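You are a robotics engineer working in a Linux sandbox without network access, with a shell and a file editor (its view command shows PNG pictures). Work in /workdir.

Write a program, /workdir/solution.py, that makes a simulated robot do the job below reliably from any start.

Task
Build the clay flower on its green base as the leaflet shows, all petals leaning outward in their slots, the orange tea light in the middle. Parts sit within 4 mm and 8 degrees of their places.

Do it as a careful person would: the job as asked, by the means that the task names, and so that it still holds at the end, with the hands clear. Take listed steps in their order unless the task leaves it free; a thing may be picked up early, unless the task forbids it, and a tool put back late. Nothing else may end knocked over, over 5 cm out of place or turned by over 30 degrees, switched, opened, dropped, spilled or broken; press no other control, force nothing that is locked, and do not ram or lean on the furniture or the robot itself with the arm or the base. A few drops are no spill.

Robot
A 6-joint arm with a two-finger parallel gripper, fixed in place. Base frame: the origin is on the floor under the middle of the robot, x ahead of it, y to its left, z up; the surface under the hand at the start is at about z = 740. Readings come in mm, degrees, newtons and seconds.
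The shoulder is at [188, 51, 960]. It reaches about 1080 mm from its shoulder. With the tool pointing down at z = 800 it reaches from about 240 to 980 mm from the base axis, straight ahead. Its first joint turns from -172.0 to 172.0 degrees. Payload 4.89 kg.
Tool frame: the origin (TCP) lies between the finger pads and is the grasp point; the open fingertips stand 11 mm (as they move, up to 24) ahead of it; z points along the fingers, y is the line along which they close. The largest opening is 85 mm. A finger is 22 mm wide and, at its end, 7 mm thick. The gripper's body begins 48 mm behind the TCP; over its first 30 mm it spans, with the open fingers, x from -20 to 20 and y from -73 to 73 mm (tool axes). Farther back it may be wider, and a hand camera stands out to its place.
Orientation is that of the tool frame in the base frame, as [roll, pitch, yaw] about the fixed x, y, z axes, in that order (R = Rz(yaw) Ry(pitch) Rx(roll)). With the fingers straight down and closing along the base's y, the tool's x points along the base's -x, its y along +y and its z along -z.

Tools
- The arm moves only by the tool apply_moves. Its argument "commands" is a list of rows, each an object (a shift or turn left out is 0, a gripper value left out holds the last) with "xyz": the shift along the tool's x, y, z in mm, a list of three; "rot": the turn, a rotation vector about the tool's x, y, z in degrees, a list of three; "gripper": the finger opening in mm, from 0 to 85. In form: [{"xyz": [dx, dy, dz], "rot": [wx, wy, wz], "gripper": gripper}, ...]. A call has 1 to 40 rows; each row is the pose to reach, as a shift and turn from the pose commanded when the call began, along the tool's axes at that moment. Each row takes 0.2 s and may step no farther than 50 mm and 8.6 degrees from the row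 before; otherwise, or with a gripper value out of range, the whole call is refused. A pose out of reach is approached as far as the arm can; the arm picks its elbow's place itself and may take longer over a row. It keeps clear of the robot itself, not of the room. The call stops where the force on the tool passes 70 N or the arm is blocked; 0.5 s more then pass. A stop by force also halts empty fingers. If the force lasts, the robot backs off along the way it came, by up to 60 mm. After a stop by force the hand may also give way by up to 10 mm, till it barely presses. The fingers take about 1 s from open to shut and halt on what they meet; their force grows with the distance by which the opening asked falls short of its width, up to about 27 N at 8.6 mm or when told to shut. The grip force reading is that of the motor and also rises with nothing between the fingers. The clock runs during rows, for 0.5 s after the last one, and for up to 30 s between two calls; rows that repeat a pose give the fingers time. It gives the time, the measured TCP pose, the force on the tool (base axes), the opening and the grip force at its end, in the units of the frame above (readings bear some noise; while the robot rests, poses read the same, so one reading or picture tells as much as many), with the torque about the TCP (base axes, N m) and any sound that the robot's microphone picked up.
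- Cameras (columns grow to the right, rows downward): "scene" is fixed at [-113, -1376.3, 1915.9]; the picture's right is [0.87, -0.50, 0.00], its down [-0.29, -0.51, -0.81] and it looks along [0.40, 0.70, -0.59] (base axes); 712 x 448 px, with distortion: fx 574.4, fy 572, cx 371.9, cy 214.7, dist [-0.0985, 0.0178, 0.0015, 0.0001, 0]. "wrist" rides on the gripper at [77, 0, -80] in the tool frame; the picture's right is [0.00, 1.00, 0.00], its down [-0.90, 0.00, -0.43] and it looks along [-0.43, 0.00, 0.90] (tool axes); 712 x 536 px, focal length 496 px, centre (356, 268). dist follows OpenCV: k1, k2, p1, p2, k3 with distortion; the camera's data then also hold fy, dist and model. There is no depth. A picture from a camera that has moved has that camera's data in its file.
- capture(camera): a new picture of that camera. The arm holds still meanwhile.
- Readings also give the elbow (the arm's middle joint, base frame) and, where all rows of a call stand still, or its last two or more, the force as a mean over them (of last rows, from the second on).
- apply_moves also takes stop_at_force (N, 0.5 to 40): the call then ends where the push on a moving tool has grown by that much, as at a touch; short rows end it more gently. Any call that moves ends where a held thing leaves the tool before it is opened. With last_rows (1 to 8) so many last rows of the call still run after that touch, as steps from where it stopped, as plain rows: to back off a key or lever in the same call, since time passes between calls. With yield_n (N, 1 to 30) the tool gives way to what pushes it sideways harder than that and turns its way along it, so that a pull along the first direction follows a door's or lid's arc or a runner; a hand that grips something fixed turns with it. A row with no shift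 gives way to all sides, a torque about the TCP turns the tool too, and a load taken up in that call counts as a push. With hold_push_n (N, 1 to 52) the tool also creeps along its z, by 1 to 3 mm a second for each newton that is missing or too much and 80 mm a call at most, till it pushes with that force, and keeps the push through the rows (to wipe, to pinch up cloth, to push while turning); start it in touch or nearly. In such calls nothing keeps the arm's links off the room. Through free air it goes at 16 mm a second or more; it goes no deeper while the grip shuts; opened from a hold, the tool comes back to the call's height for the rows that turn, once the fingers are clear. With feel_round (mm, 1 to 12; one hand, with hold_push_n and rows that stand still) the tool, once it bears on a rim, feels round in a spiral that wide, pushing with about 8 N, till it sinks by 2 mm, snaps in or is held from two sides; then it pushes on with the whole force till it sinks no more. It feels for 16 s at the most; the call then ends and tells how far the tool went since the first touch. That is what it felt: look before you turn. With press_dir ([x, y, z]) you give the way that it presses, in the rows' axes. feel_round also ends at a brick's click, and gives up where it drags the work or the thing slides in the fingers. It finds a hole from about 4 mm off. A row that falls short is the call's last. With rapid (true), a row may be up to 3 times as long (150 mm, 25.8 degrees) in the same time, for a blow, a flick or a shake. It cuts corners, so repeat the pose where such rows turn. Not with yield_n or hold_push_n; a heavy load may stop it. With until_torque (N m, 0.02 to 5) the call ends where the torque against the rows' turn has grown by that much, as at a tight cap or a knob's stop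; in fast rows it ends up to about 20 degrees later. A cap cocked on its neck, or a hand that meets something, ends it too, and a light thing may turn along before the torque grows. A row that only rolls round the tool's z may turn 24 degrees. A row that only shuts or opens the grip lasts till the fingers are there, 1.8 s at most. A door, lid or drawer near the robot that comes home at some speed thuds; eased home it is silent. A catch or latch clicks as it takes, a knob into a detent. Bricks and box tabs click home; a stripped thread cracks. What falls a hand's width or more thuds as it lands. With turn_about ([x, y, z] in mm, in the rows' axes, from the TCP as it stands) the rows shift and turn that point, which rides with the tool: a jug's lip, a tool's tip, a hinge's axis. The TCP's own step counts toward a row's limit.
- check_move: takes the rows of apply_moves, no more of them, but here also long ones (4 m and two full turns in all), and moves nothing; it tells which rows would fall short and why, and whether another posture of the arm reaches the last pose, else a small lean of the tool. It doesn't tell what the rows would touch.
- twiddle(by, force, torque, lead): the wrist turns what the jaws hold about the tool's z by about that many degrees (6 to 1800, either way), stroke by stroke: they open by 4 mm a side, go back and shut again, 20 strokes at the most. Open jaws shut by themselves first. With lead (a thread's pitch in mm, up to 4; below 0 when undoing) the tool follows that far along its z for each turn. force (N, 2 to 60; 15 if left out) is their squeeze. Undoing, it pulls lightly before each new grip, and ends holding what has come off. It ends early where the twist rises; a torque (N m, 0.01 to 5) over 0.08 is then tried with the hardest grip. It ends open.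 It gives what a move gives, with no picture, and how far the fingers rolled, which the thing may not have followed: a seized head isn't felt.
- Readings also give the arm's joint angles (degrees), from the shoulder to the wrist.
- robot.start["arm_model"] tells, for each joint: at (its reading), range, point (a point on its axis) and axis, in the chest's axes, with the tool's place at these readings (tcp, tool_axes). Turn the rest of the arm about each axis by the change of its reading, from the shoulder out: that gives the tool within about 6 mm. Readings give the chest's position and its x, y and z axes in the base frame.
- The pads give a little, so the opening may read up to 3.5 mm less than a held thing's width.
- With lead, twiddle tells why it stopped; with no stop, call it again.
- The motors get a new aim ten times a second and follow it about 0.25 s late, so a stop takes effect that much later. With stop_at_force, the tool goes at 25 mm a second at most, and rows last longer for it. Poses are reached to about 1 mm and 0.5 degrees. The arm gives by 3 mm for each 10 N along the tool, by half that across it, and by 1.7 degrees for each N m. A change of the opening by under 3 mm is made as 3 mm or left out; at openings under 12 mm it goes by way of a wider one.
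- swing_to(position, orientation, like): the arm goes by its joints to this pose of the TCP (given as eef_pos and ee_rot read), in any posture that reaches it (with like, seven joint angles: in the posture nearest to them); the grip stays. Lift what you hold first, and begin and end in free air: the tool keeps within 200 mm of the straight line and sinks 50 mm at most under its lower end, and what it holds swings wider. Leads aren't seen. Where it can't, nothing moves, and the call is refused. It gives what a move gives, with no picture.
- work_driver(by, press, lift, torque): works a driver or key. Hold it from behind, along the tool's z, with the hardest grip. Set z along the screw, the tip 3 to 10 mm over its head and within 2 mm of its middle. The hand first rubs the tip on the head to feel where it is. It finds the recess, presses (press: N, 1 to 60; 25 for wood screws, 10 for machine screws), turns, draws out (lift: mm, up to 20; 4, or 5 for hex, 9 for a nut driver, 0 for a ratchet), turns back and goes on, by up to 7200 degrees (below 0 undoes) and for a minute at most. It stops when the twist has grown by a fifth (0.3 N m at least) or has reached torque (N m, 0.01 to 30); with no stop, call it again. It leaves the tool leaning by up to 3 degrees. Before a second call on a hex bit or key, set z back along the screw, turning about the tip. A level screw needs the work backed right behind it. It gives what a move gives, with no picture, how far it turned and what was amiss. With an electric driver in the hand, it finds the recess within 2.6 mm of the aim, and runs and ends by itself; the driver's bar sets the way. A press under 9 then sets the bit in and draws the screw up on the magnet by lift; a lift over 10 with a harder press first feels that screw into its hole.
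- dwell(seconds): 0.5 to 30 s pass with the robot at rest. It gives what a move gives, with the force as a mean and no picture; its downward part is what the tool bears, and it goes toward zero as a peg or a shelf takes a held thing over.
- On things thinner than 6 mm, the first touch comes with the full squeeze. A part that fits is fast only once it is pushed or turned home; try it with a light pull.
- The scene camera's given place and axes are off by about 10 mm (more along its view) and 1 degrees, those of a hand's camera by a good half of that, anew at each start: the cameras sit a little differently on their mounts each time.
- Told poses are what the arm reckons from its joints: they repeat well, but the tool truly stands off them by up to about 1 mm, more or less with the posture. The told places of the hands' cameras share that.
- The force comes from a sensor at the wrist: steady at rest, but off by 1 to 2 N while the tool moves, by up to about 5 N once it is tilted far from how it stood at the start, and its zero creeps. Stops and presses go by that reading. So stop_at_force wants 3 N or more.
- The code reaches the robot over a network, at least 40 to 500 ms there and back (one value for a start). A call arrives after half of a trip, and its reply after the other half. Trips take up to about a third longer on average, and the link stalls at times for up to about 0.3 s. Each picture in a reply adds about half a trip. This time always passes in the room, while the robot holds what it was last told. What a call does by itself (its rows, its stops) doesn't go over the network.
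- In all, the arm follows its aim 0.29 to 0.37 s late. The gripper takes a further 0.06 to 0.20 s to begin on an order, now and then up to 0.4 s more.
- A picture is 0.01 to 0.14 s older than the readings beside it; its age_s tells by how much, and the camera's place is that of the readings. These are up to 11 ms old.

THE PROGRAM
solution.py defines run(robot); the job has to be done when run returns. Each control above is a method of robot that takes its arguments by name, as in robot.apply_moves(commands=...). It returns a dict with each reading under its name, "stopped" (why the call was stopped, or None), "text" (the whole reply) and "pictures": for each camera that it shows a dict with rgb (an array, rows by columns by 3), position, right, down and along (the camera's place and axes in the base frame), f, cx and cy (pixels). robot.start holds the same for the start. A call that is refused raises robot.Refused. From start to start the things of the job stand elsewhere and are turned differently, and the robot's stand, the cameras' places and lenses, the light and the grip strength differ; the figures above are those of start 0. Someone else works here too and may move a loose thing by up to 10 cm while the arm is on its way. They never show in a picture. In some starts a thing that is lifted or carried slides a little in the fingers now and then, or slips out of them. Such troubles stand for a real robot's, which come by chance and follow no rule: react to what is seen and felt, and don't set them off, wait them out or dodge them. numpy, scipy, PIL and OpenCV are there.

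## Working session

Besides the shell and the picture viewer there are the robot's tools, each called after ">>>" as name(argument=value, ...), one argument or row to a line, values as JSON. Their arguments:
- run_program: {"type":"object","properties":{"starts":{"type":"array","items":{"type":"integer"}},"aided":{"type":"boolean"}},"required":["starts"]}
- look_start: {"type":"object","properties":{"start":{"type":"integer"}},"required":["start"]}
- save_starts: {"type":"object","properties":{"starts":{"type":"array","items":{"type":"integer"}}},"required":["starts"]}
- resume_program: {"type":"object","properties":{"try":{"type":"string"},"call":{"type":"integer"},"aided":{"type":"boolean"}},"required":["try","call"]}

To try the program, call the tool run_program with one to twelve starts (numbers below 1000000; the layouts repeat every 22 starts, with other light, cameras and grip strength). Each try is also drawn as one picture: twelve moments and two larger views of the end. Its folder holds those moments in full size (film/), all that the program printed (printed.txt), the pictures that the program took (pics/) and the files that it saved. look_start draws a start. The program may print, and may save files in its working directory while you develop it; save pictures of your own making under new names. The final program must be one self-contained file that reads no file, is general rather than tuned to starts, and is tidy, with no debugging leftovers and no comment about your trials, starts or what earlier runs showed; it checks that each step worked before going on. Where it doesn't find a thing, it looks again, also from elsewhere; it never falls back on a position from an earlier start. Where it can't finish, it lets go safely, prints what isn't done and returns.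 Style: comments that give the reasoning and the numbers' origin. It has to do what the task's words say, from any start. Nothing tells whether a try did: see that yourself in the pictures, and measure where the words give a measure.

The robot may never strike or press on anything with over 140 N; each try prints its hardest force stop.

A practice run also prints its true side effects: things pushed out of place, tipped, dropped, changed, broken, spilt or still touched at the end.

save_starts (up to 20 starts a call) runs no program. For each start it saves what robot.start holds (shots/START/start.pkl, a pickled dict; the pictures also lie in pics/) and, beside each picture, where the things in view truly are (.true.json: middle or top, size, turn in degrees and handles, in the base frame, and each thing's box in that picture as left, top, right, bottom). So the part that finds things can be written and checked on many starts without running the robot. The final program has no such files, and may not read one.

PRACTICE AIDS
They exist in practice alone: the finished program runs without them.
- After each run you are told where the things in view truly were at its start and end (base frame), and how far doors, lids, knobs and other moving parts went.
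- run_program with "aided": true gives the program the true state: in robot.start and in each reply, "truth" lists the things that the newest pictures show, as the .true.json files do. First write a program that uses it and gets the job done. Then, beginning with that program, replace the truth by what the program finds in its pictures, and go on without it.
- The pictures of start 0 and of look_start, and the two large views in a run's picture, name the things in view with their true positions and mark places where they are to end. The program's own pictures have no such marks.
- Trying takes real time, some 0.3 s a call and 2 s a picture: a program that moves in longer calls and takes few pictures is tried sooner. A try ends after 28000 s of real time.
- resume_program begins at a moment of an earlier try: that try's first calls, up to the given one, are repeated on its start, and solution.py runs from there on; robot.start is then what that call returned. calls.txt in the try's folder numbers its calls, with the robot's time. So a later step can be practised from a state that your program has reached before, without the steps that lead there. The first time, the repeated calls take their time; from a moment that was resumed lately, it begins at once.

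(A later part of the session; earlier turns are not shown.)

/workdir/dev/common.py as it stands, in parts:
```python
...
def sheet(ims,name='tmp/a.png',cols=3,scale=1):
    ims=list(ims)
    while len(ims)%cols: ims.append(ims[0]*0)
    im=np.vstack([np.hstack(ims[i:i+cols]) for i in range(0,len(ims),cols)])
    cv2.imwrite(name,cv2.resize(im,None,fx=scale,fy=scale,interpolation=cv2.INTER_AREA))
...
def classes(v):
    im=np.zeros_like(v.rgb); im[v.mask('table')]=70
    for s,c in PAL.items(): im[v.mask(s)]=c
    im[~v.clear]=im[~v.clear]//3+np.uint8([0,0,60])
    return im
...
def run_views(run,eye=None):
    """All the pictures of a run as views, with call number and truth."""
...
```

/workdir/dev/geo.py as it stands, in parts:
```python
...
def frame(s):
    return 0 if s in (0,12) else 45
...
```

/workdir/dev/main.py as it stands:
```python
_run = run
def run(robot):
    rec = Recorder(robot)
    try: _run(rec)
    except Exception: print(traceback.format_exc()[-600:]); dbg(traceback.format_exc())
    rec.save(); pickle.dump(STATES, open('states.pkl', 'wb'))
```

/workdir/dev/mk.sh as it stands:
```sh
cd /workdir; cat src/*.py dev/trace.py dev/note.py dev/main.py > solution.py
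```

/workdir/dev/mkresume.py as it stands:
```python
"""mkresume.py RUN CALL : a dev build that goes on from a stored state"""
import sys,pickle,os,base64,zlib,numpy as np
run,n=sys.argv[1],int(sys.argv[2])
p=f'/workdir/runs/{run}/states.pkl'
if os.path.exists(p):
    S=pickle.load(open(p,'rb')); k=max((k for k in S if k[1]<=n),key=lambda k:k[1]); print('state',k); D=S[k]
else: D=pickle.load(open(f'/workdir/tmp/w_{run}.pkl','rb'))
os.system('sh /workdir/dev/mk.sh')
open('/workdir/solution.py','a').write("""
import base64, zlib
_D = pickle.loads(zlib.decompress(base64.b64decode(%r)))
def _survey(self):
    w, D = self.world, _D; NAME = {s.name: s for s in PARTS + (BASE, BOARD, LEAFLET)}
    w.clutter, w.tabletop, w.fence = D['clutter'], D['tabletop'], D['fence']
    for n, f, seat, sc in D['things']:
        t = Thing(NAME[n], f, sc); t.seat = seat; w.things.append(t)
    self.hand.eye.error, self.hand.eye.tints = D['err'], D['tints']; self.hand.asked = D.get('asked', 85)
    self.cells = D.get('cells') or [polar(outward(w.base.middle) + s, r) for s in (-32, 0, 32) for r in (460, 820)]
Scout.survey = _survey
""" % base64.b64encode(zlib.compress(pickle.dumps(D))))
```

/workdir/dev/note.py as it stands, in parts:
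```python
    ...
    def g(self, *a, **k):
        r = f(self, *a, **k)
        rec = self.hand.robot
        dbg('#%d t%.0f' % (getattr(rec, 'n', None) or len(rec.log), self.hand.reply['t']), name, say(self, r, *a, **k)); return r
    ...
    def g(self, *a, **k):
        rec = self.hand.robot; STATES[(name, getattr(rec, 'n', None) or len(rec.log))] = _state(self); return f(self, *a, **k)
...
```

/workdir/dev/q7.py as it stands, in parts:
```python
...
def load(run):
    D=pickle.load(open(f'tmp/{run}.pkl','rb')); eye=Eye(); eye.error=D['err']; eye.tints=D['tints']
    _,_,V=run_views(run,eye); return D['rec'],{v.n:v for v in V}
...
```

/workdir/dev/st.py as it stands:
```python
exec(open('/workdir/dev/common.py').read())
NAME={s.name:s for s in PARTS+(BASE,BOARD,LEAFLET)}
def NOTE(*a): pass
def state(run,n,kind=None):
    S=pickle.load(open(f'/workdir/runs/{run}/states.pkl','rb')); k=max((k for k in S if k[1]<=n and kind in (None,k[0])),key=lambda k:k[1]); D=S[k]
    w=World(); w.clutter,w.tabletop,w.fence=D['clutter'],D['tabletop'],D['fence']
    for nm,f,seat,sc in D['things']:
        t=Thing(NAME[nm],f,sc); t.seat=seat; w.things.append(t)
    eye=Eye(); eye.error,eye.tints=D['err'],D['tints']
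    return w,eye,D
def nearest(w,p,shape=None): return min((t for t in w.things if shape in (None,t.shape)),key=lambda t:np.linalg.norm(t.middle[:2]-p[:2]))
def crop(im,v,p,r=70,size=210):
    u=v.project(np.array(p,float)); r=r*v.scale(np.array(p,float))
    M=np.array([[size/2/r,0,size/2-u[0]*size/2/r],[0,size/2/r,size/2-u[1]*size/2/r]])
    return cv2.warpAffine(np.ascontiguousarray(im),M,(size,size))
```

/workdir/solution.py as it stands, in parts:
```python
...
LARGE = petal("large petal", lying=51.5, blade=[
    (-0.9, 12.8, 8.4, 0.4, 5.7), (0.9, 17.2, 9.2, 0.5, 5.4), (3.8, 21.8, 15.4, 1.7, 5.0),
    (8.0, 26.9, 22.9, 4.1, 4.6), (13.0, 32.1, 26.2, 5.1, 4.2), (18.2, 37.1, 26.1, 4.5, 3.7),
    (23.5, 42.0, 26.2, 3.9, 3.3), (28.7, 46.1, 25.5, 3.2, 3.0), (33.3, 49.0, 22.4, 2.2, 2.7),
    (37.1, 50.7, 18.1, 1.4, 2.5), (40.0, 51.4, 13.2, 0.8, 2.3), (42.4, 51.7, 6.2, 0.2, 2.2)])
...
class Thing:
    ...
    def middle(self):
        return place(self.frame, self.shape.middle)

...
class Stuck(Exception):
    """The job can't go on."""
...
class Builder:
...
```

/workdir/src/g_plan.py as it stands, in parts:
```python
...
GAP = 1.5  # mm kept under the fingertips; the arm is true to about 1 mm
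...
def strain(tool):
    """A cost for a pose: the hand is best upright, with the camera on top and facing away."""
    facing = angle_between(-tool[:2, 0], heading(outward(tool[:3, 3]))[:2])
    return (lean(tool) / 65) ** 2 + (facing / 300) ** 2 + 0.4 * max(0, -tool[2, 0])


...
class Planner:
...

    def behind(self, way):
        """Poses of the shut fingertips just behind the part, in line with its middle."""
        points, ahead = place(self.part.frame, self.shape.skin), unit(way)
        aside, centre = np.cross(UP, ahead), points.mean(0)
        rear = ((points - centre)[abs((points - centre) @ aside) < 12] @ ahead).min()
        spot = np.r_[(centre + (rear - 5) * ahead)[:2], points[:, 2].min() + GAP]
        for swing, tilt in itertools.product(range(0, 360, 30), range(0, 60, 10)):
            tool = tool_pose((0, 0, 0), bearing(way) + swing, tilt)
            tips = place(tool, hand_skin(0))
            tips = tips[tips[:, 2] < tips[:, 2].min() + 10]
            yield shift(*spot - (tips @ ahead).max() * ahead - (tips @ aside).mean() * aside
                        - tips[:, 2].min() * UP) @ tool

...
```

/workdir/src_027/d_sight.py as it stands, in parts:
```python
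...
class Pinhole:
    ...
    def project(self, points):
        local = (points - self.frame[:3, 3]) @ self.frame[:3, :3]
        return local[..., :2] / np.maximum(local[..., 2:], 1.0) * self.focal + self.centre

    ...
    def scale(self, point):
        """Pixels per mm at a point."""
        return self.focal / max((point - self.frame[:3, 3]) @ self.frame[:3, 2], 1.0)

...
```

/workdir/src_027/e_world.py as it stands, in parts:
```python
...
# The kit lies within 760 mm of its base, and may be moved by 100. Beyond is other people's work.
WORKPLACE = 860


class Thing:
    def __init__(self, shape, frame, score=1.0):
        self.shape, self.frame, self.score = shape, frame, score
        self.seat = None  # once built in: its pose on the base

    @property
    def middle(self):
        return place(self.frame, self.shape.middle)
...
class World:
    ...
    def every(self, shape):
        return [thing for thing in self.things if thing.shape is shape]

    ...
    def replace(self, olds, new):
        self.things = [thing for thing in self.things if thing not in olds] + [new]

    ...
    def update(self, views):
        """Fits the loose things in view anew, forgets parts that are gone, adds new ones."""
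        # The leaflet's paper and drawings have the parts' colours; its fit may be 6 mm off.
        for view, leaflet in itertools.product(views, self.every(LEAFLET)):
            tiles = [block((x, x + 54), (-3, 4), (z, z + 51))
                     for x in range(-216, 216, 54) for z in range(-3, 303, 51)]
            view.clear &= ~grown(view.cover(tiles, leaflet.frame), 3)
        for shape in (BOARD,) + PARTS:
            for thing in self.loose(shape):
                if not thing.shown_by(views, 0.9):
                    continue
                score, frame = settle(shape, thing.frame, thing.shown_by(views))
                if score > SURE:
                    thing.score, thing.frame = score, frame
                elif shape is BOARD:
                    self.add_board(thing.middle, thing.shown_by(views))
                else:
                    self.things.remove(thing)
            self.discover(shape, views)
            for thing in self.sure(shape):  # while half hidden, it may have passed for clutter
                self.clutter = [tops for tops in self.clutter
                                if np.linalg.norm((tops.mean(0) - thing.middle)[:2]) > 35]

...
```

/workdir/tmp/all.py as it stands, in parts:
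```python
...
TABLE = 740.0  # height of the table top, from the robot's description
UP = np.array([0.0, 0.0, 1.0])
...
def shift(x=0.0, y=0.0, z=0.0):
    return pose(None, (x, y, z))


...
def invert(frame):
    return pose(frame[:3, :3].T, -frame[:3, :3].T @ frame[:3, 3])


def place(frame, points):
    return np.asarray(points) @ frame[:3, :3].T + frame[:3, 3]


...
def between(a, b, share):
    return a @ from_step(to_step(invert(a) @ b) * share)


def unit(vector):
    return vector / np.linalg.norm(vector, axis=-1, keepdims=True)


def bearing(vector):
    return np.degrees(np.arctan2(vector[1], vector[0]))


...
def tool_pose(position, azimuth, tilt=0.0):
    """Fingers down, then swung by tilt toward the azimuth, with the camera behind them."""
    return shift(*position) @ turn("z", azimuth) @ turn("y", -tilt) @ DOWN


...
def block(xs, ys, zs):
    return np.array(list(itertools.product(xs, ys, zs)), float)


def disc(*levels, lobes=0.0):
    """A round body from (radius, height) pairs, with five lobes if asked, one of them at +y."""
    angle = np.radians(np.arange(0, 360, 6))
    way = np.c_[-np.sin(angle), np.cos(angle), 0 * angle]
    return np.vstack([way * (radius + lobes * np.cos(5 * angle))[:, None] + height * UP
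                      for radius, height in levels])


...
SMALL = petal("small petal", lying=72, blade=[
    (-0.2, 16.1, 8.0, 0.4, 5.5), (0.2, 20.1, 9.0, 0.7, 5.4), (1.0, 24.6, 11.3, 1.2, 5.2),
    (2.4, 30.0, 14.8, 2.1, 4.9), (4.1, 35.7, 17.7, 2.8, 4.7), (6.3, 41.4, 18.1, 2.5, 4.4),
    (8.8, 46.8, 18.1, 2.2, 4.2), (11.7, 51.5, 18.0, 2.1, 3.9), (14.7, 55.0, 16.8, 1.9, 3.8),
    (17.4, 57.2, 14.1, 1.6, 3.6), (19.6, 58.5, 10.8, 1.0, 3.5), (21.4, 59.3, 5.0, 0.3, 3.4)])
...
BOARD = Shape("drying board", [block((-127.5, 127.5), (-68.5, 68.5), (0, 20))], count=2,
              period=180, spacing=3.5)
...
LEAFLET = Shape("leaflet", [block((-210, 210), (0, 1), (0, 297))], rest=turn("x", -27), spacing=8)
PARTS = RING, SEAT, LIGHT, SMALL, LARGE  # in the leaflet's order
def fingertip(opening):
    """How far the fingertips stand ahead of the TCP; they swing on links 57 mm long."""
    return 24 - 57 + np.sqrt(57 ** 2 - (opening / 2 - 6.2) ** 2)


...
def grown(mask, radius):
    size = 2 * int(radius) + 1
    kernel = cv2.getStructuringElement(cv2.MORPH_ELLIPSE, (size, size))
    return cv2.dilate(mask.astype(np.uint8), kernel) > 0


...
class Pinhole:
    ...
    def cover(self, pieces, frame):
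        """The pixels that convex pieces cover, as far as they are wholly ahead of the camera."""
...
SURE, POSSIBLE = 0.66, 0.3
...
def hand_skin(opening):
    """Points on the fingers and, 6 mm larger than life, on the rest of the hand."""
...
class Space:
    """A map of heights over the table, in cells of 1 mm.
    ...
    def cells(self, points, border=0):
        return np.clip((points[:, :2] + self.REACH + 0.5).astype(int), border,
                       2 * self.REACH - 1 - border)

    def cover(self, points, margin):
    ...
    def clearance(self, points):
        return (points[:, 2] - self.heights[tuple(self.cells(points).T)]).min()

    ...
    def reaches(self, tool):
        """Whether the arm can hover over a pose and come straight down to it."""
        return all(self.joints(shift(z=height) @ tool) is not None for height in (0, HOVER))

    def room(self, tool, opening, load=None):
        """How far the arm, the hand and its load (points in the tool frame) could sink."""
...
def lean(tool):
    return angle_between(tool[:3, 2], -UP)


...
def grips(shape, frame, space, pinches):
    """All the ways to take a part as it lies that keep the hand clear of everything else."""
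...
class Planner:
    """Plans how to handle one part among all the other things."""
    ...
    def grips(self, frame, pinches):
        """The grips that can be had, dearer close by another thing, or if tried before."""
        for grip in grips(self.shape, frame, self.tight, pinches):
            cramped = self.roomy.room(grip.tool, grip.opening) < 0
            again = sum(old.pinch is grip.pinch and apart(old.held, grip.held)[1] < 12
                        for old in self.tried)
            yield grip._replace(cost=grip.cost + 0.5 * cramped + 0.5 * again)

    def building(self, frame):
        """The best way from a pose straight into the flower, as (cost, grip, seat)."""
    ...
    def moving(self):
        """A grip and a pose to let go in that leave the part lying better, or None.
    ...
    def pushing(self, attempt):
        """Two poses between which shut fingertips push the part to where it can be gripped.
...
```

View /workdir/tmp/a.png

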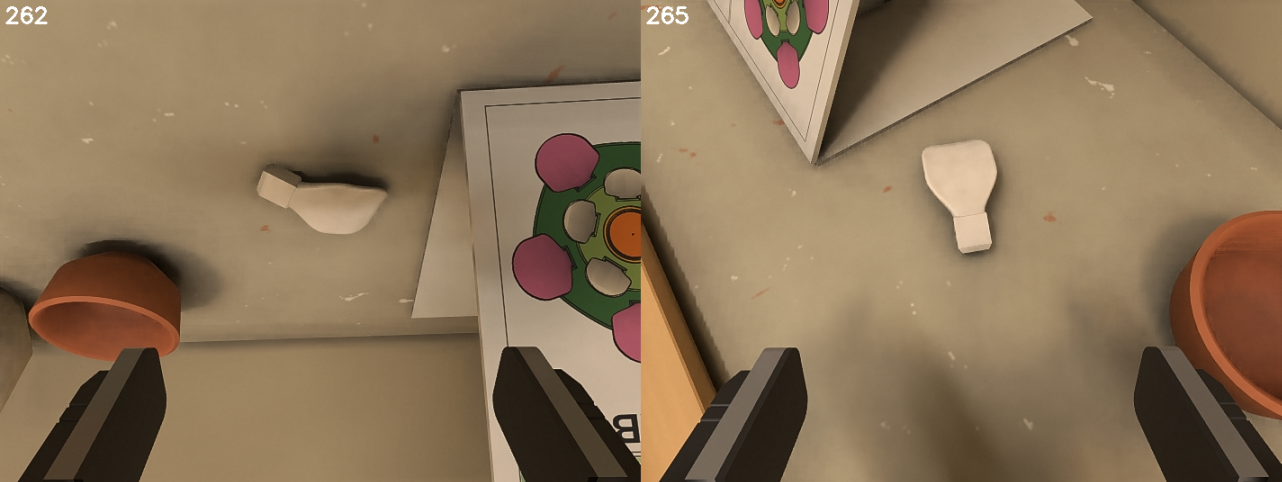

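```bash
cd /workdir; cat dev/common.py | head -70; cat > dev/t3.py <<'E'
exec(open('/workdir/dev/st.py').read())
ims=[]
for run,n,p in (('027_start64',274,(905,-119)),('025_start9',266,(798,649))):
    w,eye,D=state(run,n,'handle')
    S=Space(w,2); c=S.cells(np.array([p+(0,)],float))[0]
    H=S.heights[c[0]-300:c[0]+300,c[1]-300:c[1]+300]-TABLE
    im=cv2.applyColorMap(np.clip(H*1.6,0,255).astype(np.uint8),cv2.COLORMAP_JET)[::-1,::-1].copy()
    ims.append(im)
    start,log=pickle.load(open(f'/workdir/runs/{run}/log.pkl','rb'))
    print({t['name'] for r in [start]+[l[2] for l in log[:60]] for t in (r.get('truth') or [])})
    print([(np.round(c.mean(0)),c[:,2].max(), np.ptp(c[:,:2],axis=0)) for c in w.clutter])
cv2.imwrite('/workdir/tmp/a.png',np.hstack(ims))
E
python3 dev/t3.py
```

```text
import glob,pickle,time,sys,os
_src=''.join(open(f).read() for f in sorted(glob.glob('/workdir/src/*.py')))
open('/workdir/tmp/all.py','w').write(_src)
exec(compile(_src,'/workdir/tmp/all.py','exec'))
np.set_printoptions(suppress=True,linewidth=170,precision=2)
KIND={'clay flower base':BASE,'clay petal ring':RING,'clay candle seat':SEAT,'orange tea light':LIGHT,'small clay petal':SMALL,'large clay petal':LARGE,'flower leaflet':LEAFLET,'small petal drying board':BOARD,'large petal drying board':BOARD}
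def true_pose(t):
    s=KIND[t['name']]; R=turn('z',t['yaw']+(36 if s is RING else 0))@turn('x',-t['tilt'])
    if s is LEAFLET: return s.on_table(turn('z',t['yaw'])@s.rest,np.array(t['centre'])-29*heading(t['yaw']+90))
    return shift(*(np.array(t['centre'])-place(R,s.middle)))@R
def draw(view,things,scale=1):
    im=view.rgb[:,:,::-1].copy()
    for s,f in things:
        p,n=visible_edges(s,f,view,True)
        for u in view.project(p): im[int(round(u[1])),int(round(u[0]))]=(255,255,0) if s is not SMALL else (255,0,0)
    return im
def sheet(ims,name='tmp/a.png',cols=3,scale=1):
    ims=list(ims)
    while len(ims)%cols: ims.append(ims[0]*0)
    im=np.vstack([np.hstack(ims[i:i+cols]) for i in range(0,len(ims),cols)])
    cv2.imwrite(name,cv2.resize(im,None,fx=scale,fy=scale,interpolation=cv2.INTER_AREA))
PAL={BASE:(0,160,0),RING:(120,255,160),SEAT:(0,255,255),LIGHT:(0,100,255),BOARD:(30,80,140),LARGE:(255,0,255),LEAFLET:(255,120,0),SMALL:(255,255,255)}
def classes(v):
    im=np.zeros_like(v.rgb); im[v.mask('table')]=70
    for s,c in PAL.items(): im[v.mask(s)]=c
    im[~v.clear]=im[~v.clear]//3+np.uint8([0,0,60])
    return im
def load007(s):
    L=pickle.load(open(f'/workdir/runs/007_start{s}/log.pkl','rb')); eye=Eye()
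    V=[(l['tag'],View(l['pic'],l['tool'],l['grip'],eye)) for l in L[1:]]
    sv=[v for t,v in V if t=='survey']; eye.tints=[v.tint() for v in sv]
    truth=list(L[0]['start']['truth'])
    for l in L[1:]:
        for t in l['truth']:
            if t['name'] in KIND and not any(u['name']==t['name'] and np.linalg.norm(np.subtract(u['centre'],t['centre']))<8 for u in truth): truth.append(t)
    return eye,V,sv,truth,L

def topmap(w,truth=()):
    im=np.zeros((1000,1000,3),np.uint8); P=lambda p:(np.clip((500-p[...,1]/2.4).astype(int),0,999),np.clip((870-p[...,0]/1.6).astype(int),0,999))
    P=lambda p:(np.clip((750-p[...,0]/2).astype(int),0,999),np.clip((550-p[...,1]/2).astype(int),0,999))
    for c in w.clutter:
        for dx in (0,2):
            for dy in (0,2): im[P(c+(dx,dy,0))]=np.clip((c[:,2:]-740)*1.5+30,0,255)*[.3,.3,1]
    for t in w.things: im[P(place(t.frame,t.shape.skin))]=np.array(PAL[t.shape])*(1 if t.score>SURE else .4)
    cv2.circle(im,(550,720),40,(99,99,99),1)
    return im[50:900]

def dbg(*a): print(*a)
class Diverged(Exception): pass
class Replay:
    """Feeds a recorded run back; stops where the program asks for something else."""
    Refused=ValueError
    def __init__(s,run,strict=True,until=10**9):
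        s.start,s.log=pickle.load(open(f'/workdir/runs/{run}/log.pkl','rb')); s.n=0; s.truth=s.start.get('truth') or []; s.strict=strict; s.until=until
    def _do(s,name,kw):
        if s.n>=min(len(s.log),s.until) or s.log[s.n][0]!=name: raise Diverged(s.n)
        _,k,r=s.log[s.n]
        if s.strict and name=='apply_moves' and np.abs(np.subtract(k['commands'][-1]['xyz'],kw['commands'][-1]['xyz'])).max()>8: raise Diverged(s.n)
        s.n+=1
        r=dict(r); r['pictures']={c:dict(v,rgb=cv2.imdecode(v['rgb'],1)) for c,v in r['pictures'].items()}
        if r.get('truth'): s.truth=r['truth']
        return r
    def apply_moves(s,**kw): return s._do('apply_moves',kw)
    def capture(s,**kw): return s._do('capture',kw)
def run_views(run,eye=None):
    """All the pictures of a run as views, with call number and truth."""
    start,log=pickle.load(open(f'/workdir/runs/{run}/log.pkl','rb')); eye=eye or Eye(); V=[]; last=start
    for n,(name,kw,r) in enumerate(log,1):
        if name=='capture':
            p=dict(r['pictures']['wrist']); p['rgb']=cv2.imdecode(p['rgb'],1)
{'large clay petal', 'large petal drying board', 'clay petal ring', 'clay flower base', 'flower leaflet', 'letter block', 'small clay petal', 'orange tea light', 'small petal drying board', 'clay candle seat'}
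[(array([1061., -451.,  818.]), np.float64(895.0), array([188., 252.])), (array([1028., -337.,  832.]), np.float64(895.0), array([116.,  80.])), (array([1006., -234.,  808.]), np.float64(875.0), array([120., 100.])), (array([ 602., -541.,  788.]), np.float64(895.0), array([48., 52.]))]
{'large clay petal', 'large petal drying board', 'clay petal ring', 'clay flower base', 'flower leaflet', 'small clay petal', 'orange tea light', 'small petal drying board', 'clay candle seat'}
[(array([1111.,  576.,  790.]), np.float64(845.0), array([136., 116.])), (array([1176.,  477.,  814.]), np.float64(895.0), array([256., 116.])), (array([1026.,  561.,  818.]), np.float64(895.0), array([ 84., 124.])), (array([958., 619., 801.]), np.float64(865.0), array([136., 120.])), (array([958., 143., 777.]), np.float64(805.0), array([56., 48.])), (array([-238.,  473.,  786.]), np.float64(885.0), array([132., 132.]))]
```

View /workdir/tmp/a.png

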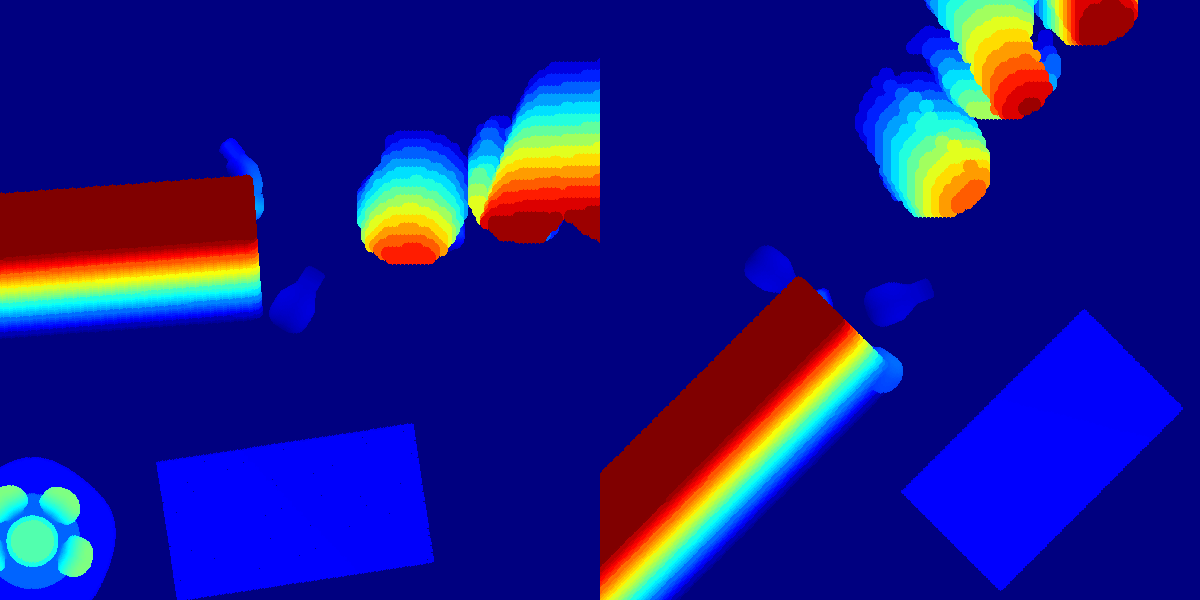

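```bash
cd /workdir; sed -n 70,90p dev/common.py; cat > dev/t4.py <<'E'
exec(open('/workdir/dev/st.py').read())
ims=[]
for run,p in (('027_start64',(1030,-330,760)),('025_start9',(1030,560,760)),('027_start47',None),('027_start57',None)):
    w,eye,D=state(run,100)
    _,log,V=run_views(run,eye)
    if p is None: p=max(w.clutter,key=len).mean(0)
    V=sorted([v for v in V if v.n<60],key=lambda v:np.linalg.norm(v.project(np.array(p,float))-(356,230))-300*v.scale(np.array(p,float)))
    ims+=[V[0].rgb[:,:,::-1],classes(V[0])]
sheet(ims,cols=4,scale=.55)
E
python3 dev/t4.py; sed -n 1,140p src/d_sight.py
```

```text
            p=dict(r['pictures']['wrist']); p['rgb']=cv2.imdecode(p['rgb'],1)
            v=View(p,pose(Rotation.from_euler('xyz',last['ee_rot'],degrees=True).as_matrix(),last['eef_pos']),last['gripper_width'],eye); v.n=n; v.truth=r.get('truth'); V.append(v)
        else: last=r
    return start,log,V


# ---------------------------------------------------------------- pictures

def colours(rgb):
    """log(R/G), log(B/G) and log(G); the added 6 counts calm the grain in shadows."""
    logs = np.log(cv2.GaussianBlur(rgb.astype(np.float32), (0, 0), 0.8) + 6)
    return logs[..., 0] - logs[..., 1], logs[..., 2] - logs[..., 1], logs[..., 1]


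def sample(image, pixels, beyond=0.0):
    return map_coordinates(image, np.moveaxis(pixels, -1, 0)[::-1], order=1, cval=beyond,
                           output=np.float32)


def grown(mask, radius):
    size = 2 * int(radius) + 1
    kernel = cv2.getStructuringElement(cv2.MORPH_ELLIPSE, (size, size))
    return cv2.dilate(mask.astype(np.uint8), kernel) > 0


def solid(mask):
    """A mask without its holes, such as the drawings on a sheet of paper."""
    mask = cv2.morphologyEx(mask.view(np.uint8), cv2.MORPH_CLOSE, np.ones((5, 5)))
    contours, _ = cv2.findContours(mask, cv2.RETR_EXTERNAL, cv2.CHAIN_APPROX_SIMPLE)
    return cv2.drawContours(mask, contours, -1, 1, cv2.FILLED) > 0


def fill(mask, polygon):
    polygon = np.round(np.clip(polygon, -2e4, 2e4) * 16).astype(np.int32)
    cv2.fillConvexPoly(mask, cv2.convexHull(polygon), 1, shift=4)


def camera_pose(picture):
    return pose(np.transpose([picture[k] for k in ("right", "down", "along")]), picture["position"])


class Pinhole:
    """A camera at a pose whose axes are the picture's right, its down and the line of sight."""

    def __init__(self, frame, focal, centre, size):
        self.frame, self.focal, self.centre, self.size = frame, focal, np.array(centre), size

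    def project(self, points):
        local = (points - self.frame[:3, 3]) @ self.frame[:3, :3]
        return local[..., :2] / np.maximum(local[..., 2:], 1.0) * self.focal + self.centre

    def meet(self, pixel, height):
        """Where the ray through a pixel meets a level."""
        ray = self.frame[:3, :3] @ np.r_[(np.array(pixel) - self.centre) / self.focal, 1]
        return self.frame[:3, 3] + ray * (height - self.frame[2, 3]) / min(ray[2], -1e-3)

    def scale(self, point):
        """Pixels per mm at a point."""
        return self.focal / max((point - self.frame[:3, 3]) @ self.frame[:3, 2], 1.0)

    def cover(self, pieces, frame):
        """The pixels that convex pieces cover, as far as they are wholly ahead of the camera."""
        mask = np.zeros(self.size, np.uint8)
        for piece in pieces:
            points = place(frame, piece)
            if ((points - self.frame[:3, 3]) @ self.frame[:3, 2]).min() > 0:
                fill(mask, self.project(points))
        return mask > 0

    def outline(self, shape, frame, spacing=3.0):
        """Points of a thing that lie on its outline, and the outline's normals there."""
        pieces = [place(frame, piece) for piece in shape.pieces]
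        flats = [self.project(piece) for piece in pieces]
        low = np.clip(np.vstack(flats).min(0) - 2, 0, self.size[::-1])
        high = np.clip(np.vstack(flats).max(0) + 2, 0, self.size[::-1])
        # Drawn three times as fine, to tell the true outline from seams between the pieces.
        mask = np.zeros(((high - low)[::-1] * 3 + 1).astype(int), np.uint8)
        starts, ends = [], []
        for piece, flat in zip(pieces, flats):
            hull = cv2.convexHull(flat.astype(np.float32), returnPoints=False)[:, 0]
            fill(mask, (flat[hull] - low) * 3)
            starts.append(piece[hull])
            ends.append(piece[np.r_[hull[1:], hull[0]]])
        starts, ends = np.vstack(starts), np.vstack(ends)
        sides = self.project(ends) - self.project(starts)
        lengths = np.minimum(np.linalg.norm(sides, axis=1), 2000) + 1e-6
        reached = np.cumsum(lengths)
        marks = np.arange(0, reached[-1], spacing)
        side = np.searchsorted(reached, marks)
        share = (reached[side] - marks) / lengths[side]
        points = ends[side] + (starts - ends)[side] * share[:, None]
        normals = unit(sides[side] @ [[0, -1], [1, 0]] + 1e-9)
        outer = sample(mask, (self.project(points) + 0.6 * normals - low) * 3, beyond=1) < 0.5
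        return points[outer], normals[outer]


class Eye:
    """What is learnt about the wrist camera: its mount's error and the table's colour."""

    def __init__(self):
        self.error = np.eye(4)
        self.tints = []


class View(Pinhole):
    """A picture from the wrist camera."""

    def __init__(self, picture, tool, opening, eye):
        self.rgb, self.tool, self.opening, self.eye = picture["rgb"], tool, opening, eye
        self.told = camera_pose(picture)
        super().__init__(self.told @ eye.error, picture["f"], (picture["cx"], picture["cy"]),
                         self.rgb.shape[:2])
        self.channels = cv2.split(cv2.GaussianBlur(self.rgb.astype(np.float32), (0, 0), 0.6))
        self.masks = {}
        self.aim()

    def aim(self):
        """Applies the mount's error, as far as it is known."""
        self.frame = self.told @ self.eye.error
        self.clear = ~grown(self.cover(finger_pieces(self.opening), self.tool), 5)

    def tint(self):
        """The commonest colour, which is the table's in a view from high up."""
        return [np.median(plane[self.clear]) for plane in colours(self.rgb)[:2]]

    def mask(self, kind):
        """The pixels that have the colour of a kind of thing, or of the "table".

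        Colours are taken relative to the table's, so that shade, exposure and the camera's
        colour cast drop out. The bounds lie between the spreads measured for the kinds.
        """
        if not self.masks:
            red, blue, bright = colours(self.rgb)
            tint = np.median(self.eye.tints, axis=0).astype(np.float32)
            red, blue = red - tint[0], blue - tint[1]
            strength = np.hypot(red, blue)
            # White clay is only 0.09 bluer and 0.37 brighter than the table, whose own sheen
            # varies nearly as much, so it is compared with the table close by.
            plain = (strength < 0.075) & (bright > np.median(bright) - 0.9) & self.clear
            bluer, brighter = (plane - self.surround(plane, plain) for plane in (blue, bright))
            pale = (abs(red) < 0.13) & (blue > -0.05) & (blue < 0.45)
            deep_green = red < 0.2 * blue - 0.22
            self.masks.update({
                BASE: deep_green,
```

View /workdir/tmp/a.png

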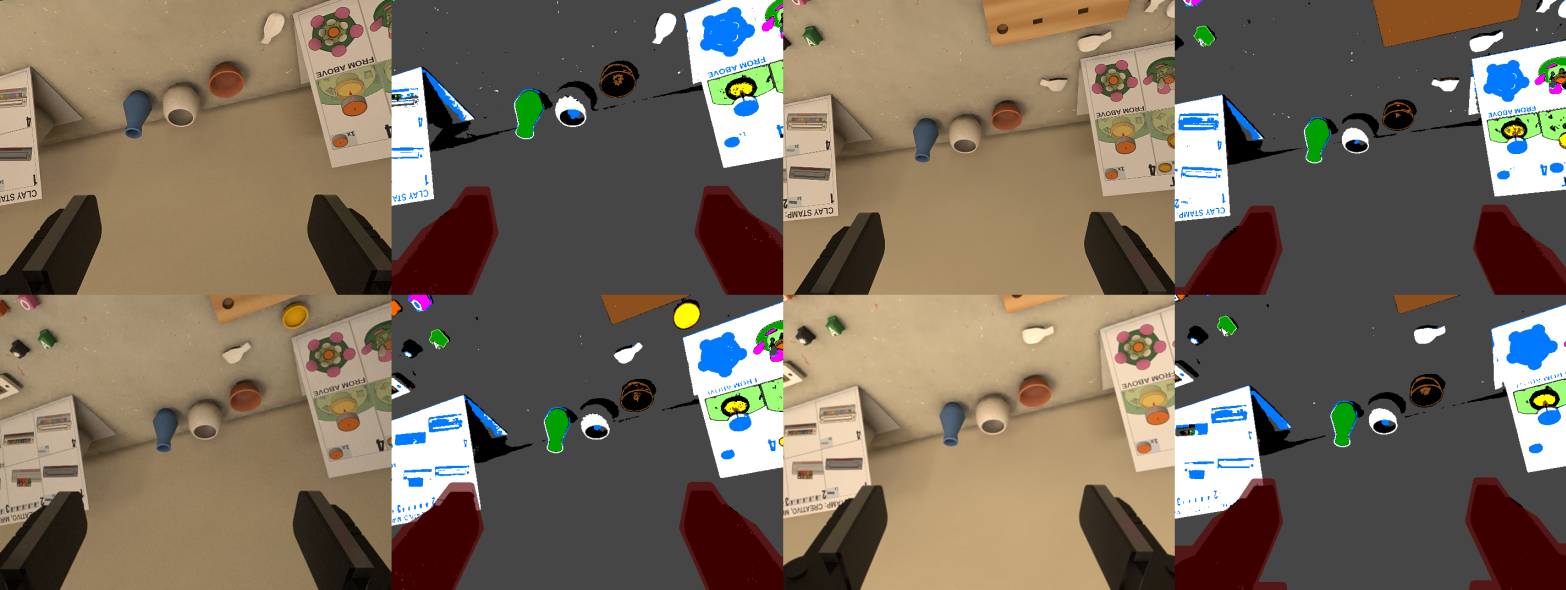

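```bash
cd /workdir; cat > dev/t1.py <<'E'
exec(open('/workdir/dev/st.py').read())
import time
for run,n,p in (('027_start64',274,(905,-119)),('025_start9',266,(798,649))):
  for cap in 900,825,805:
    w,eye,D=state(run,n,'handle')
    part=nearest(w,np.array(p),SMALL)
    w.things=[t for t in w.things if t.score>SURE]
    w.clutter=[np.minimum(c,(1e4,1e4,cap)) if np.linalg.norm(c.mean(0)[:2]-p)<180 else c for c in w.clutter]
    P=Planner(w,part)
    print(run,cap,[(round(float(g.cost),1),g.pinch.toll,round(lean(g.tool))) for g in sorted(P.grips(part.frame,SMALL.pinches),key=lambda g:g.cost)][:8])
    print('  ',P.building(part.frame)[0], P.moving() is not None)
    for k in 1,2:
        t=time.time(); r=P.pushing(k)
        print('  ',None if r is None else (r[0][:3,3],(r[1]-r[0])[:3,3],lean(r[0]),r[0][:3,1]),time.time()-t)
E
python3 dev/t1.py
```

```text
027_start64 900 [(6.9, 1.2, 55), (7.9, 1.2, 15), (8.0, 1.2, 10), (9.0, 1.2, 50)]
   inf False
   (array([860.45, -88.13, 766.71]), array([ 24.27, -17.63,   0.  ]), np.float64(9.999999999999975), array([0.1 , 0.99, 0.  ])) 3.012603282928467
   (array([864.82, -92.44, 766.71]), array([ 48.54, -35.27,   0.  ]), np.float64(9.999999999999975), array([-0.99,  0.1 ,  0.  ])) 2.9254956245422363
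027_start64 825 [(6.9, 1.2, 55), (7.9, 1.2, 15), (8.0, 1.2, 10), (9.0, 1.2, 50)]
   inf False
   (array([862.07, -90.53, 766.71]), array([ 48.54, -35.27,   0.  ]), np.float64(10.000000000000012), array([-0.41,  0.91,  0.  ])) 3.1159064769744873
   (array([860.45, -88.13, 766.71]), array([ 24.27, -17.63,   0.  ]), np.float64(9.999999999999975), array([0.1 , 0.99, 0.  ])) 3.2758212089538574
027_start64 805 [(6.9, 1.2, 55), (7.4, 1.2, 20), (7.4, 1.2, 15), (8.0, 1.2, 10), (9.0, 1.2, 50), (10.4, 1.0, 25)]
   inf False
   (array([ 948.21, -134.44,  766.71]), array([-57.06,  18.54,   0.  ]), np.float64(10.000000000000012), array([-0.95,  0.31,  0.  ])) 4.716298580169678
   (array([ 936.5 , -109.87,  767.49]), array([-28.53,  -9.27,   0.  ]), np.float64(19.999999999999993), array([-0.98,  0.21,  0.  ])) 4.6478190422058105
025_start9 900 [(3.4, 1.0, 50), (4.6, 1.0, 45), (4.7, 1.0, 45)]
   inf True
   None 1.122126579284668
   None 1.1338434219360352
025_start9 825 [(3.4, 1.0, 50), (4.6, 1.0, 45), (4.7, 1.0, 45)]
   inf True
   None 1.1840581893920898
   None 1.167870283126831
025_start9 805 [(3.4, 1.0, 50), (4.6, 1.0, 45), (4.7, 1.0, 45)]
   inf True
   (array([760.11, 636.56, 767.5 ]), array([28.53,  9.27,  0.  ]), np.float64(19.999999999999993), array([-0.98,  0.21,  0.  ])) 1.1915502548217773
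   (array([760.55, 646.26, 767.49]), array([30.,  0.,  0.]), np.float64(29.999999999999993), array([-1.,  0.,  0.])) 1.2541296482086182
```

```bash
cd /workdir; python3 - <<'E'
p='src/g_plan.py'; s=open(p).read()
i=s.index("    def behind(self, way):")
s=s[:i]+'''    def pushers(self, way, space):
        """Low poses of the shut fingertips behind the part or on its rear slope, with costs."""
        points, ahead = place(self.part.frame, self.shape.skin), unit(way)
        centre, tips = points.mean(0), hand_skin(0)[hand_skin(0)[:, 2] > 0]
        lane = points[abs((points - centre) @ np.cross(UP, ahead)) < 8]
        for back, swing, tilt in itertools.product(range(0, 60, 8), range(0, 360, 30),
                                                   range(0, 60, 10)):
            # A leaning hand has one edge of its fingertips lowest.
            spot = centre - back * ahead
            tool = tool_pose(spot, bearing(way) + swing, tilt) @ shift(-11 * (tilt > 0), 0, -fingertip(0))
            rise = GAP - space.clearance(place(tool, tips))
            catch = lane[(lane - spot) @ ahead > 0, 2].max(initial=0) - spot[2] - rise
            if catch > 2:  # the part stands this high ahead of the fingertips
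                yield strain(tool) + 8 / catch + back / 200, shift(z=rise) @ tool

    def pushing(self, attempt):
        """Two poses between which shut fingertips push the part to where it can be gripped.

        Each attempt takes the next best way.
        """
        points, space = place(self.part.frame, self.shape.skin), Space(self.world, 1)
        plans = []
        for way in disc((30, 0), (60, 0))[::3]:
            if min(self.tight.clearance(points + way * share) for share in (0.4, 0.7, 1)) < -2:
                continue
            grip = min(self.grips(shift(*way) @ self.part.frame, self.shape.pinches),
                       key=lambda grip: grip.cost, default=None)
            # The fingertips go some 10 mm before they meet the part.
            stroke = way + 10 * unit(way)
            for cost, tool in sorted(self.pushers(way, space) if grip else [], key=lambda pair: pair[0]):
                if space.reaches(tool) and min(self.tight.room(shift(*stroke * share) @ tool, 0)
                                               for share in (0, 0.5, 1)) > 1:
                    plans.append((cost + grip.cost, tool, shift(*stroke) @ tool))
                    break
        plans.sort(key=lambda plan: plan[0])
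        return plans[(attempt - 1) % len(plans)][1:] if plans else None
'''
open(p,'w').write(s)
p='src/e_world.py'; s=open(p).read()
old=s[s.index("        # The leaflet's paper and drawings"):s.index("        for shape in (BOARD,) + PARTS:")]
new='''        for view, leaflet in itertools.product(views, self.every(LEAFLET)):
            view.clear &= ~grown(view.cover(PAPER, leaflet.frame), 3)
'''
s=s.replace(old,new)
s=s.replace('''WORKPLACE = 860
''','''WORKPLACE = 860

# The leaflet's paper and drawings have the parts' colours, so they are left out of the pictures:
# the sheet and the foot that lies behind it, 4 mm larger than life, in tiles that the camera may
# pass between.
PAPER = [block((x, x + 53.5), (-3, 4), (z, z + 51)) for x in np.arange(-214, 214, 53.5)
         for z in range(-3, 303, 51)]
PAPER += [place(invert(LEAFLET.rest), block((x, x + 53.5), (0, 194), (0, 2)))
          for x in np.arange(-214, 214, 53.5)]
''')
open(p,'w').write(s)
E
cat > dev/t1.py <<'E'
exec(open('/workdir/dev/st.py').read())
import time
for run,n,p in (('027_start64',274,(905,-119)),('025_start9',266,(798,649))):
    w,eye,D=state(run,n,'handle')
    part=nearest(w,np.array(p),SMALL)
    w.things=[t for t in w.things if t.score>SURE]
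    P=Planner(w,part); print(part.middle,part.frame[:3,2])
    for k in 1,2,3:
        t=time.time(); r=P.pushing(k)
        print('  ',None if r is None else (place(r[0],(0,0,fingertip(0)))-part.middle*(1,1,0),(r[1]-r[0])[:3,3],round(lean(r[0])),r[0][:3,1]),time.time()-t)
    _,log,V=run_views(run,eye)
ims=[]
L=w.every(LEAFLET)[0]
for v in [v for v in V if v.n in (262,265)]:
    im=v.rgb[:,:,::-1].copy(); im[grown(v.cover(PAPER,L.frame),3),2]=0; ims.append(im)
sheet(ims,cols=2,scale=.8)
E
python3 dev/t1.py
```

```text
[ 905.47 -118.64  744.06] [-0.81  0.49  0.31]
   (array([ 23.62,  21.85, 748.96]), array([-56.63, -41.14,   0.  ]), 30, array([-0.59,  0.81,  0.  ])) 13.254417657852173
   (array([ 23.62,  21.85, 748.96]), array([-32.36, -23.51,   0.  ]), 30, array([-0.59,  0.81,  0.  ])) 12.35484766960144
   (array([ 18.3 ,  24.98, 756.85]), array([-41.14, -56.63,   0.  ]), 40, array([-0.41,  0.91,  0.  ])) 11.77399730682373
[797.81 649.09 744.07] [-0.35  0.89  0.31]
   (array([ -7.15,  34.9 , 758.48]), array([ 12.36, -38.04,   0.  ]), 40, array([-0.98,  0.21,  0.  ])) 5.1444411277771
   (array([ -7.15,  34.9 , 758.48]), array([ 21.63, -66.57,   0.  ]), 40, array([-0.98,  0.21,  0.  ])) 5.232932806015015
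   (array([ -7.15,  34.9 , 758.48]), array([ 12.36, -38.04,   0.  ]), 40, array([-0.98,  0.21,  0.  ])) 5.213319540023804
```

View /workdir/tmp/a.png

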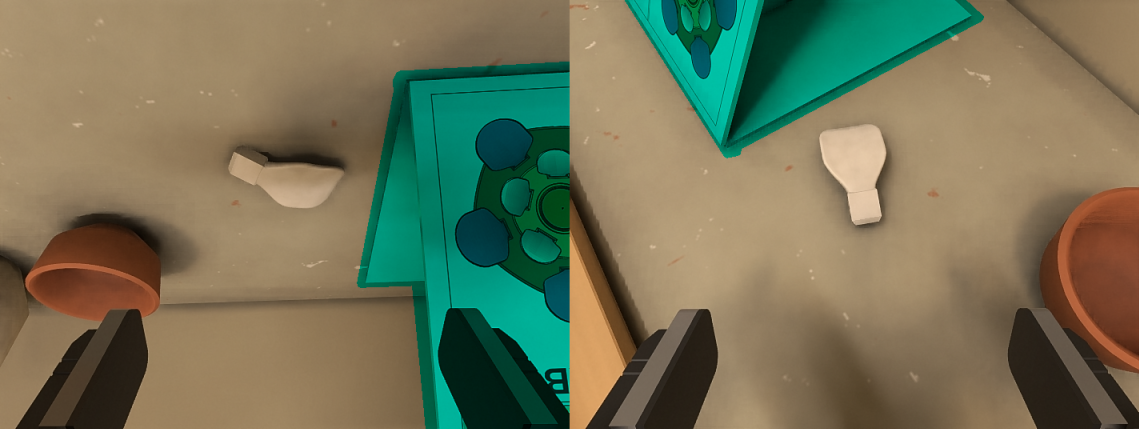

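```bash
cd /workdir; python3 dev/mkresume.py 027_start64 274; cat >> solution.py <<'E'

_h = Builder.handle
def _handle(self, part):
    if part.shape is LARGE: raise SystemError("enough")
    return _h(self, part)
Builder.handle = _handle
E
```

```text
state ('handle', 274)
```

>>> resume_program(
  try="027_start64",
  call=274,
  aided=true,
)

```text
start 64: the program ran to its end; ended at 656 s after 52 calls; force stops 0; side effects: none; picture: runs/028_start64/film.png
truly, at the start (base frame, mm): clay flower base middle [665.0, 148.0, 756.0], turned -92.0 degrees; clay petal ring middle [431.0, 273.0, 755.0], turned 91.0 degrees; clay candle seat middle [801.0, -87.0, 751.0], turned -178.0 degrees; orange tea light middle [546.0, -33.0, 747.0], turned 53.0 degrees; large clay petal middle [569.0, 350.0, 743.0], turned -54.0 degrees; large clay petal middle [849.0, 560.0, 743.0], turned -71.0 degrees; large clay petal middle [508.0, 68.0, 743.0], turned -99.0 degrees; large clay petal middle [795.0, 640.0, 743.0], turned 78.0 degrees; large clay petal middle [473.0, 502.0, 743.0], turned 46.0 degrees; small clay petal middle [437.0, -26.0, 744.0], turned 31.0 degrees; small clay petal middle [626.0, -212.0, 754.0], turned -53.0 degrees; small clay petal middle [816.0, 4.0, 744.0], turned -2.0 degrees; small clay petal middle [906.0, -118.0, 744.0], turned 59.0 degrees; small clay petal middle [802.0, 197.0, 744.0], turned -179.0 degrees
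truly, at the end (base frame, mm): clay flower base middle [665.0, 148.0, 756.0], turned -92.0 degrees; clay petal ring middle [663.0, 148.0, 776.0], turned 52.0 degrees; large clay petal middle [849.0, 560.0, 743.0], turned -71.0 degrees; large clay petal middle [508.0, 68.0, 743.0], turned -99.0 degrees; large clay petal middle [795.0, 640.0, 743.0], turned 78.0 degrees; small clay petal middle [698.0, 120.0, 791.0], turned -128.0 degrees; small clay petal middle [618.0, 150.0, 791.0], turned 88.0 degrees; small petal drying board middle [691.0, -114.0, 750.0], turned -81.0 degrees; flower leaflet middle [966.0, 142.0, 873.0], turned -86.0 degrees; large petal drying board middle [714.0, 442.0, 750.0], turned -90.0 degrees
Traceback (most recent call last):
  File "solution.py", line 2007, in run
    try: _run(rec)
         ~~~~^^^^^
  File "solution.py", line 1940, in run
    builder.build()
    ~~~~~~~~~~~~~^^
  File "solution.py", line 1731, in build
    self.handle(self.choose(shape, side=(-60, 0, 60)[goes[stage] % 3]))
    ~~~~~~~~~~~^^^^^^^^^^^^^^^^^^^^^^^^^^^^^^^^^^^^^^^^^^^^^^^^^^^^^^^^
  File "solution.py", line 2024, in _handle
    if part.shape is LARGE: raise SystemError("enough")
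                            ^^^^^^^^^^^^^^^^^^^^^^^^^^^
SystemError: enough
```

```bash
cd /workdir; grep -v "^ *File\|^ *~\|^    [a-z]" runs/028_start64/dbg.txt | cut -c1-150 | head -30;  python3 dev/mkresume.py 025_start9 265; cat >> solution.py <<'E'

_h = Builder.handle
def _handle(self, part):
    if part.shape is LARGE: raise Stuck("enough")
    return _h(self, part)
Builder.handle = _handle
_m = Planner.moving
Planner.moving = lambda self: _m(self) if np.linalg.norm(self.part.middle[:2] - (798, 649)) > 8 else None
E
```

```text
#8 t546 choose ('small petal', [905.0, -119.0, 744.0], 'tilt', '72', 'score 0.87')
   before [-0.26 -0.06 -0.2 ] 0.89
   ALERT push [-56.63 -41.14   0.  ] [-56.43 -41.67   0.45] 30.000000000000004
#16 t594 push 
#27 t609 choose ('small petal', [879.0, -170.0, 744.0], 'tilt', '72', 'score 0.89')
   before [-0.49  0.26  0.81] 0.82
#32 t620 take True toll 0.0 cost 0.69 lean 30 cam -0.5 width 36.1/36.0 open 56
   held fit: d [ 0.08 -0.02  0.1 ] rot [-0.5  -0.49  0.54] edge 0.78>0.92 score 0.92 w 36.0
   there 0.99 [0.39 0.13 0.  ] blind
   insert (0, 0) [ 0.18 -0.33  0.35] [0.7  0.02 0.7 ]
#41 t640 build_in 8
   base [0.24 0.07 0.09] 0.83
   parts ca 0.77/1.1/0 te 0.89/0.9/0 sm 0.92/0.7/0 sm 0.90/0.6/0 sm 0.87/0.9/0 sm 0.92/0.9/0 sm 0.85/0.7/1
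#46 t646 inspect 
#52 t656 choose ('large petal', [508.0, 68.0, 743.0], 'tilt', '52', 'score 0.78')
Traceback (most recent call last):
SystemError: enough

state ('handle', 265)
```

>>> resume_program(
  try="025_start9",
  call=265,
  aided=true,
)

```text
start 9: the program ran to its end; ended at 751 s after 86 calls; force stops 0; side effects: none; picture: runs/029_start9/film.png
truly, at the start (base frame, mm): clay flower base middle [389.0, 649.0, 756.0], turned -58.0 degrees; clay petal ring middle [155.0, 693.0, 755.0], turned -50.0 degrees; clay candle seat middle [713.0, 328.0, 751.0], turned 105.0 degrees; orange tea light middle [553.0, 374.0, 747.0], turned -132.0 degrees; large clay petal middle [320.0, 985.0, 743.0], turned 148.0 degrees; large clay petal middle [101.0, 898.0, 743.0], turned -29.0 degrees; large clay petal middle [34.0, 735.0, 743.0], turned 73.0 degrees; large clay petal middle [438.0, 838.0, 743.0], turned 19.0 degrees; large clay petal middle [261.0, 519.0, 743.0], turned -137.0 degrees; small clay petal middle [547.0, 665.0, 744.0], turned 115.0 degrees; small clay petal middle [513.0, 487.0, 744.0], turned -108.0 degrees; small clay petal middle [668.0, 640.0, 744.0], turned -123.0 degrees; small clay petal middle [533.0, 731.0, 744.0], turned -150.0 degrees; small clay petal middle [796.0, 650.0, 744.0], turned 21.0 degrees; small petal drying board middle [644.0, 506.0, 750.0], turned -45.0 degrees
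truly, at the end (base frame, mm): clay flower base middle [389.0, 649.0, 756.0], turned -58.0 degrees; clay petal ring middle [388.0, 648.0, 776.0], turned -58.0 degrees; clay candle seat middle [389.0, 648.0, 793.0], turned 151.0 degrees; orange tea light middle [388.0, 648.0, 805.0], turned -115.0 degrees; large clay petal middle [320.0, 985.0, 743.0], turned 148.0 degrees; large clay petal middle [101.0, 898.0, 743.0], turned -29.0 degrees; large clay petal middle [34.0, 735.0, 743.0], turned 73.0 degrees; large clay petal middle [438.0, 838.0, 743.0], turned 19.0 degrees; large clay petal middle [261.0, 519.0, 743.0], turned -137.0 degrees; small clay petal middle [354.0, 677.0, 791.0], turned 50.0 degrees; small clay petal middle [433.0, 646.0, 791.0], turned -94.0 degrees; small clay petal middle [400.0, 605.0, 791.0], turned -166.0 degrees; small clay petal middle [405.0, 690.0, 791.0], turned -22.0 degrees; small clay petal middle [351.0, 624.0, 791.0], turned 122.0 degrees; large petal drying board middle [262.0, 888.0, 750.0], turned -45.0 degrees; small petal drying board middle [644.0, 506.0, 750.0], turned -45.0 degrees
Not done: enough.
Not built in: 5 x large petal
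```

```bash
cd /workdir; cat runs/029_start9/dbg.txt | cut -c1-150 | head -30; sh dev/mk.sh; python3 -c "import solution"
```

```text
#8 t577 choose ('small petal', [798.0, 649.0, 744.0], 'tilt', '72', 'score 0.82')
   before [-0.07  0.    0.  ] 0.87
   ALERT push [ 12.36 -38.04   0.  ] [ 12.31 -38.21   0.08] 40.00000000000001
#16 t600 push 
#24 t612 choose ('small petal', [798.0, 618.0, 744.0], 'tilt', '72', 'score 0.79')
   before [ 0.21 -0.09 -0.28] 0.88
#30 t629 take True toll 1.0 cost 2.47 lean 26 cam -0.4 width 41.5/41.2 open 61
#36 t647 set_down ([449.0, 500.0, 744.0], {'tolerance': 12})
#43 t658 choose ('small petal', [451.0, 501.0, 744.0], 'tilt', '72', 'score 0.86')
   before [0.18 0.04 0.13] 0.89
#50 t673 take True toll 0.0 cost 1.26 lean 60 cam 0.9 width 36.1/35.5 open 56
   held fit: d [ 0.23 -0.25  0.38] rot [ 0.43 -1.04 -0.19] edge 0.83>0.95 score 0.95 w 35.5
   there 0.70 [0.09 0.04 0.  ] 
   insert (0, 0) [-0.35 -0.27  0.32] [ 0.2  -0.24  0.2 ]
#59 t700 build_in 8
   base [ 0.17 -0.24  0.01] 0.79
   parts ca 0.77/1.3/0 te 0.92/0.8/0 sm 0.93/0.8/0 sm 0.89/0.8/0 sm 0.85/0.7/0 sm 0.89/1.1/0 sm 0.81/1.1/1
#65 t710 inspect 
#70 t720 choose ('large petal', [263.0, 520.0, 743.0], 'tilt', '52', 'score 0.80')
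   ALERT stuck enough
#78 t734 choose ('large petal', [263.0, 520.0, 743.0], 'tilt', '52', 'score 0.81')
   ALERT stuck enough
#85 t748 choose ('large petal', [262.0, 520.0, 743.0], 'tilt', '51', 'score 0.82')
   ALERT stuck enough
```

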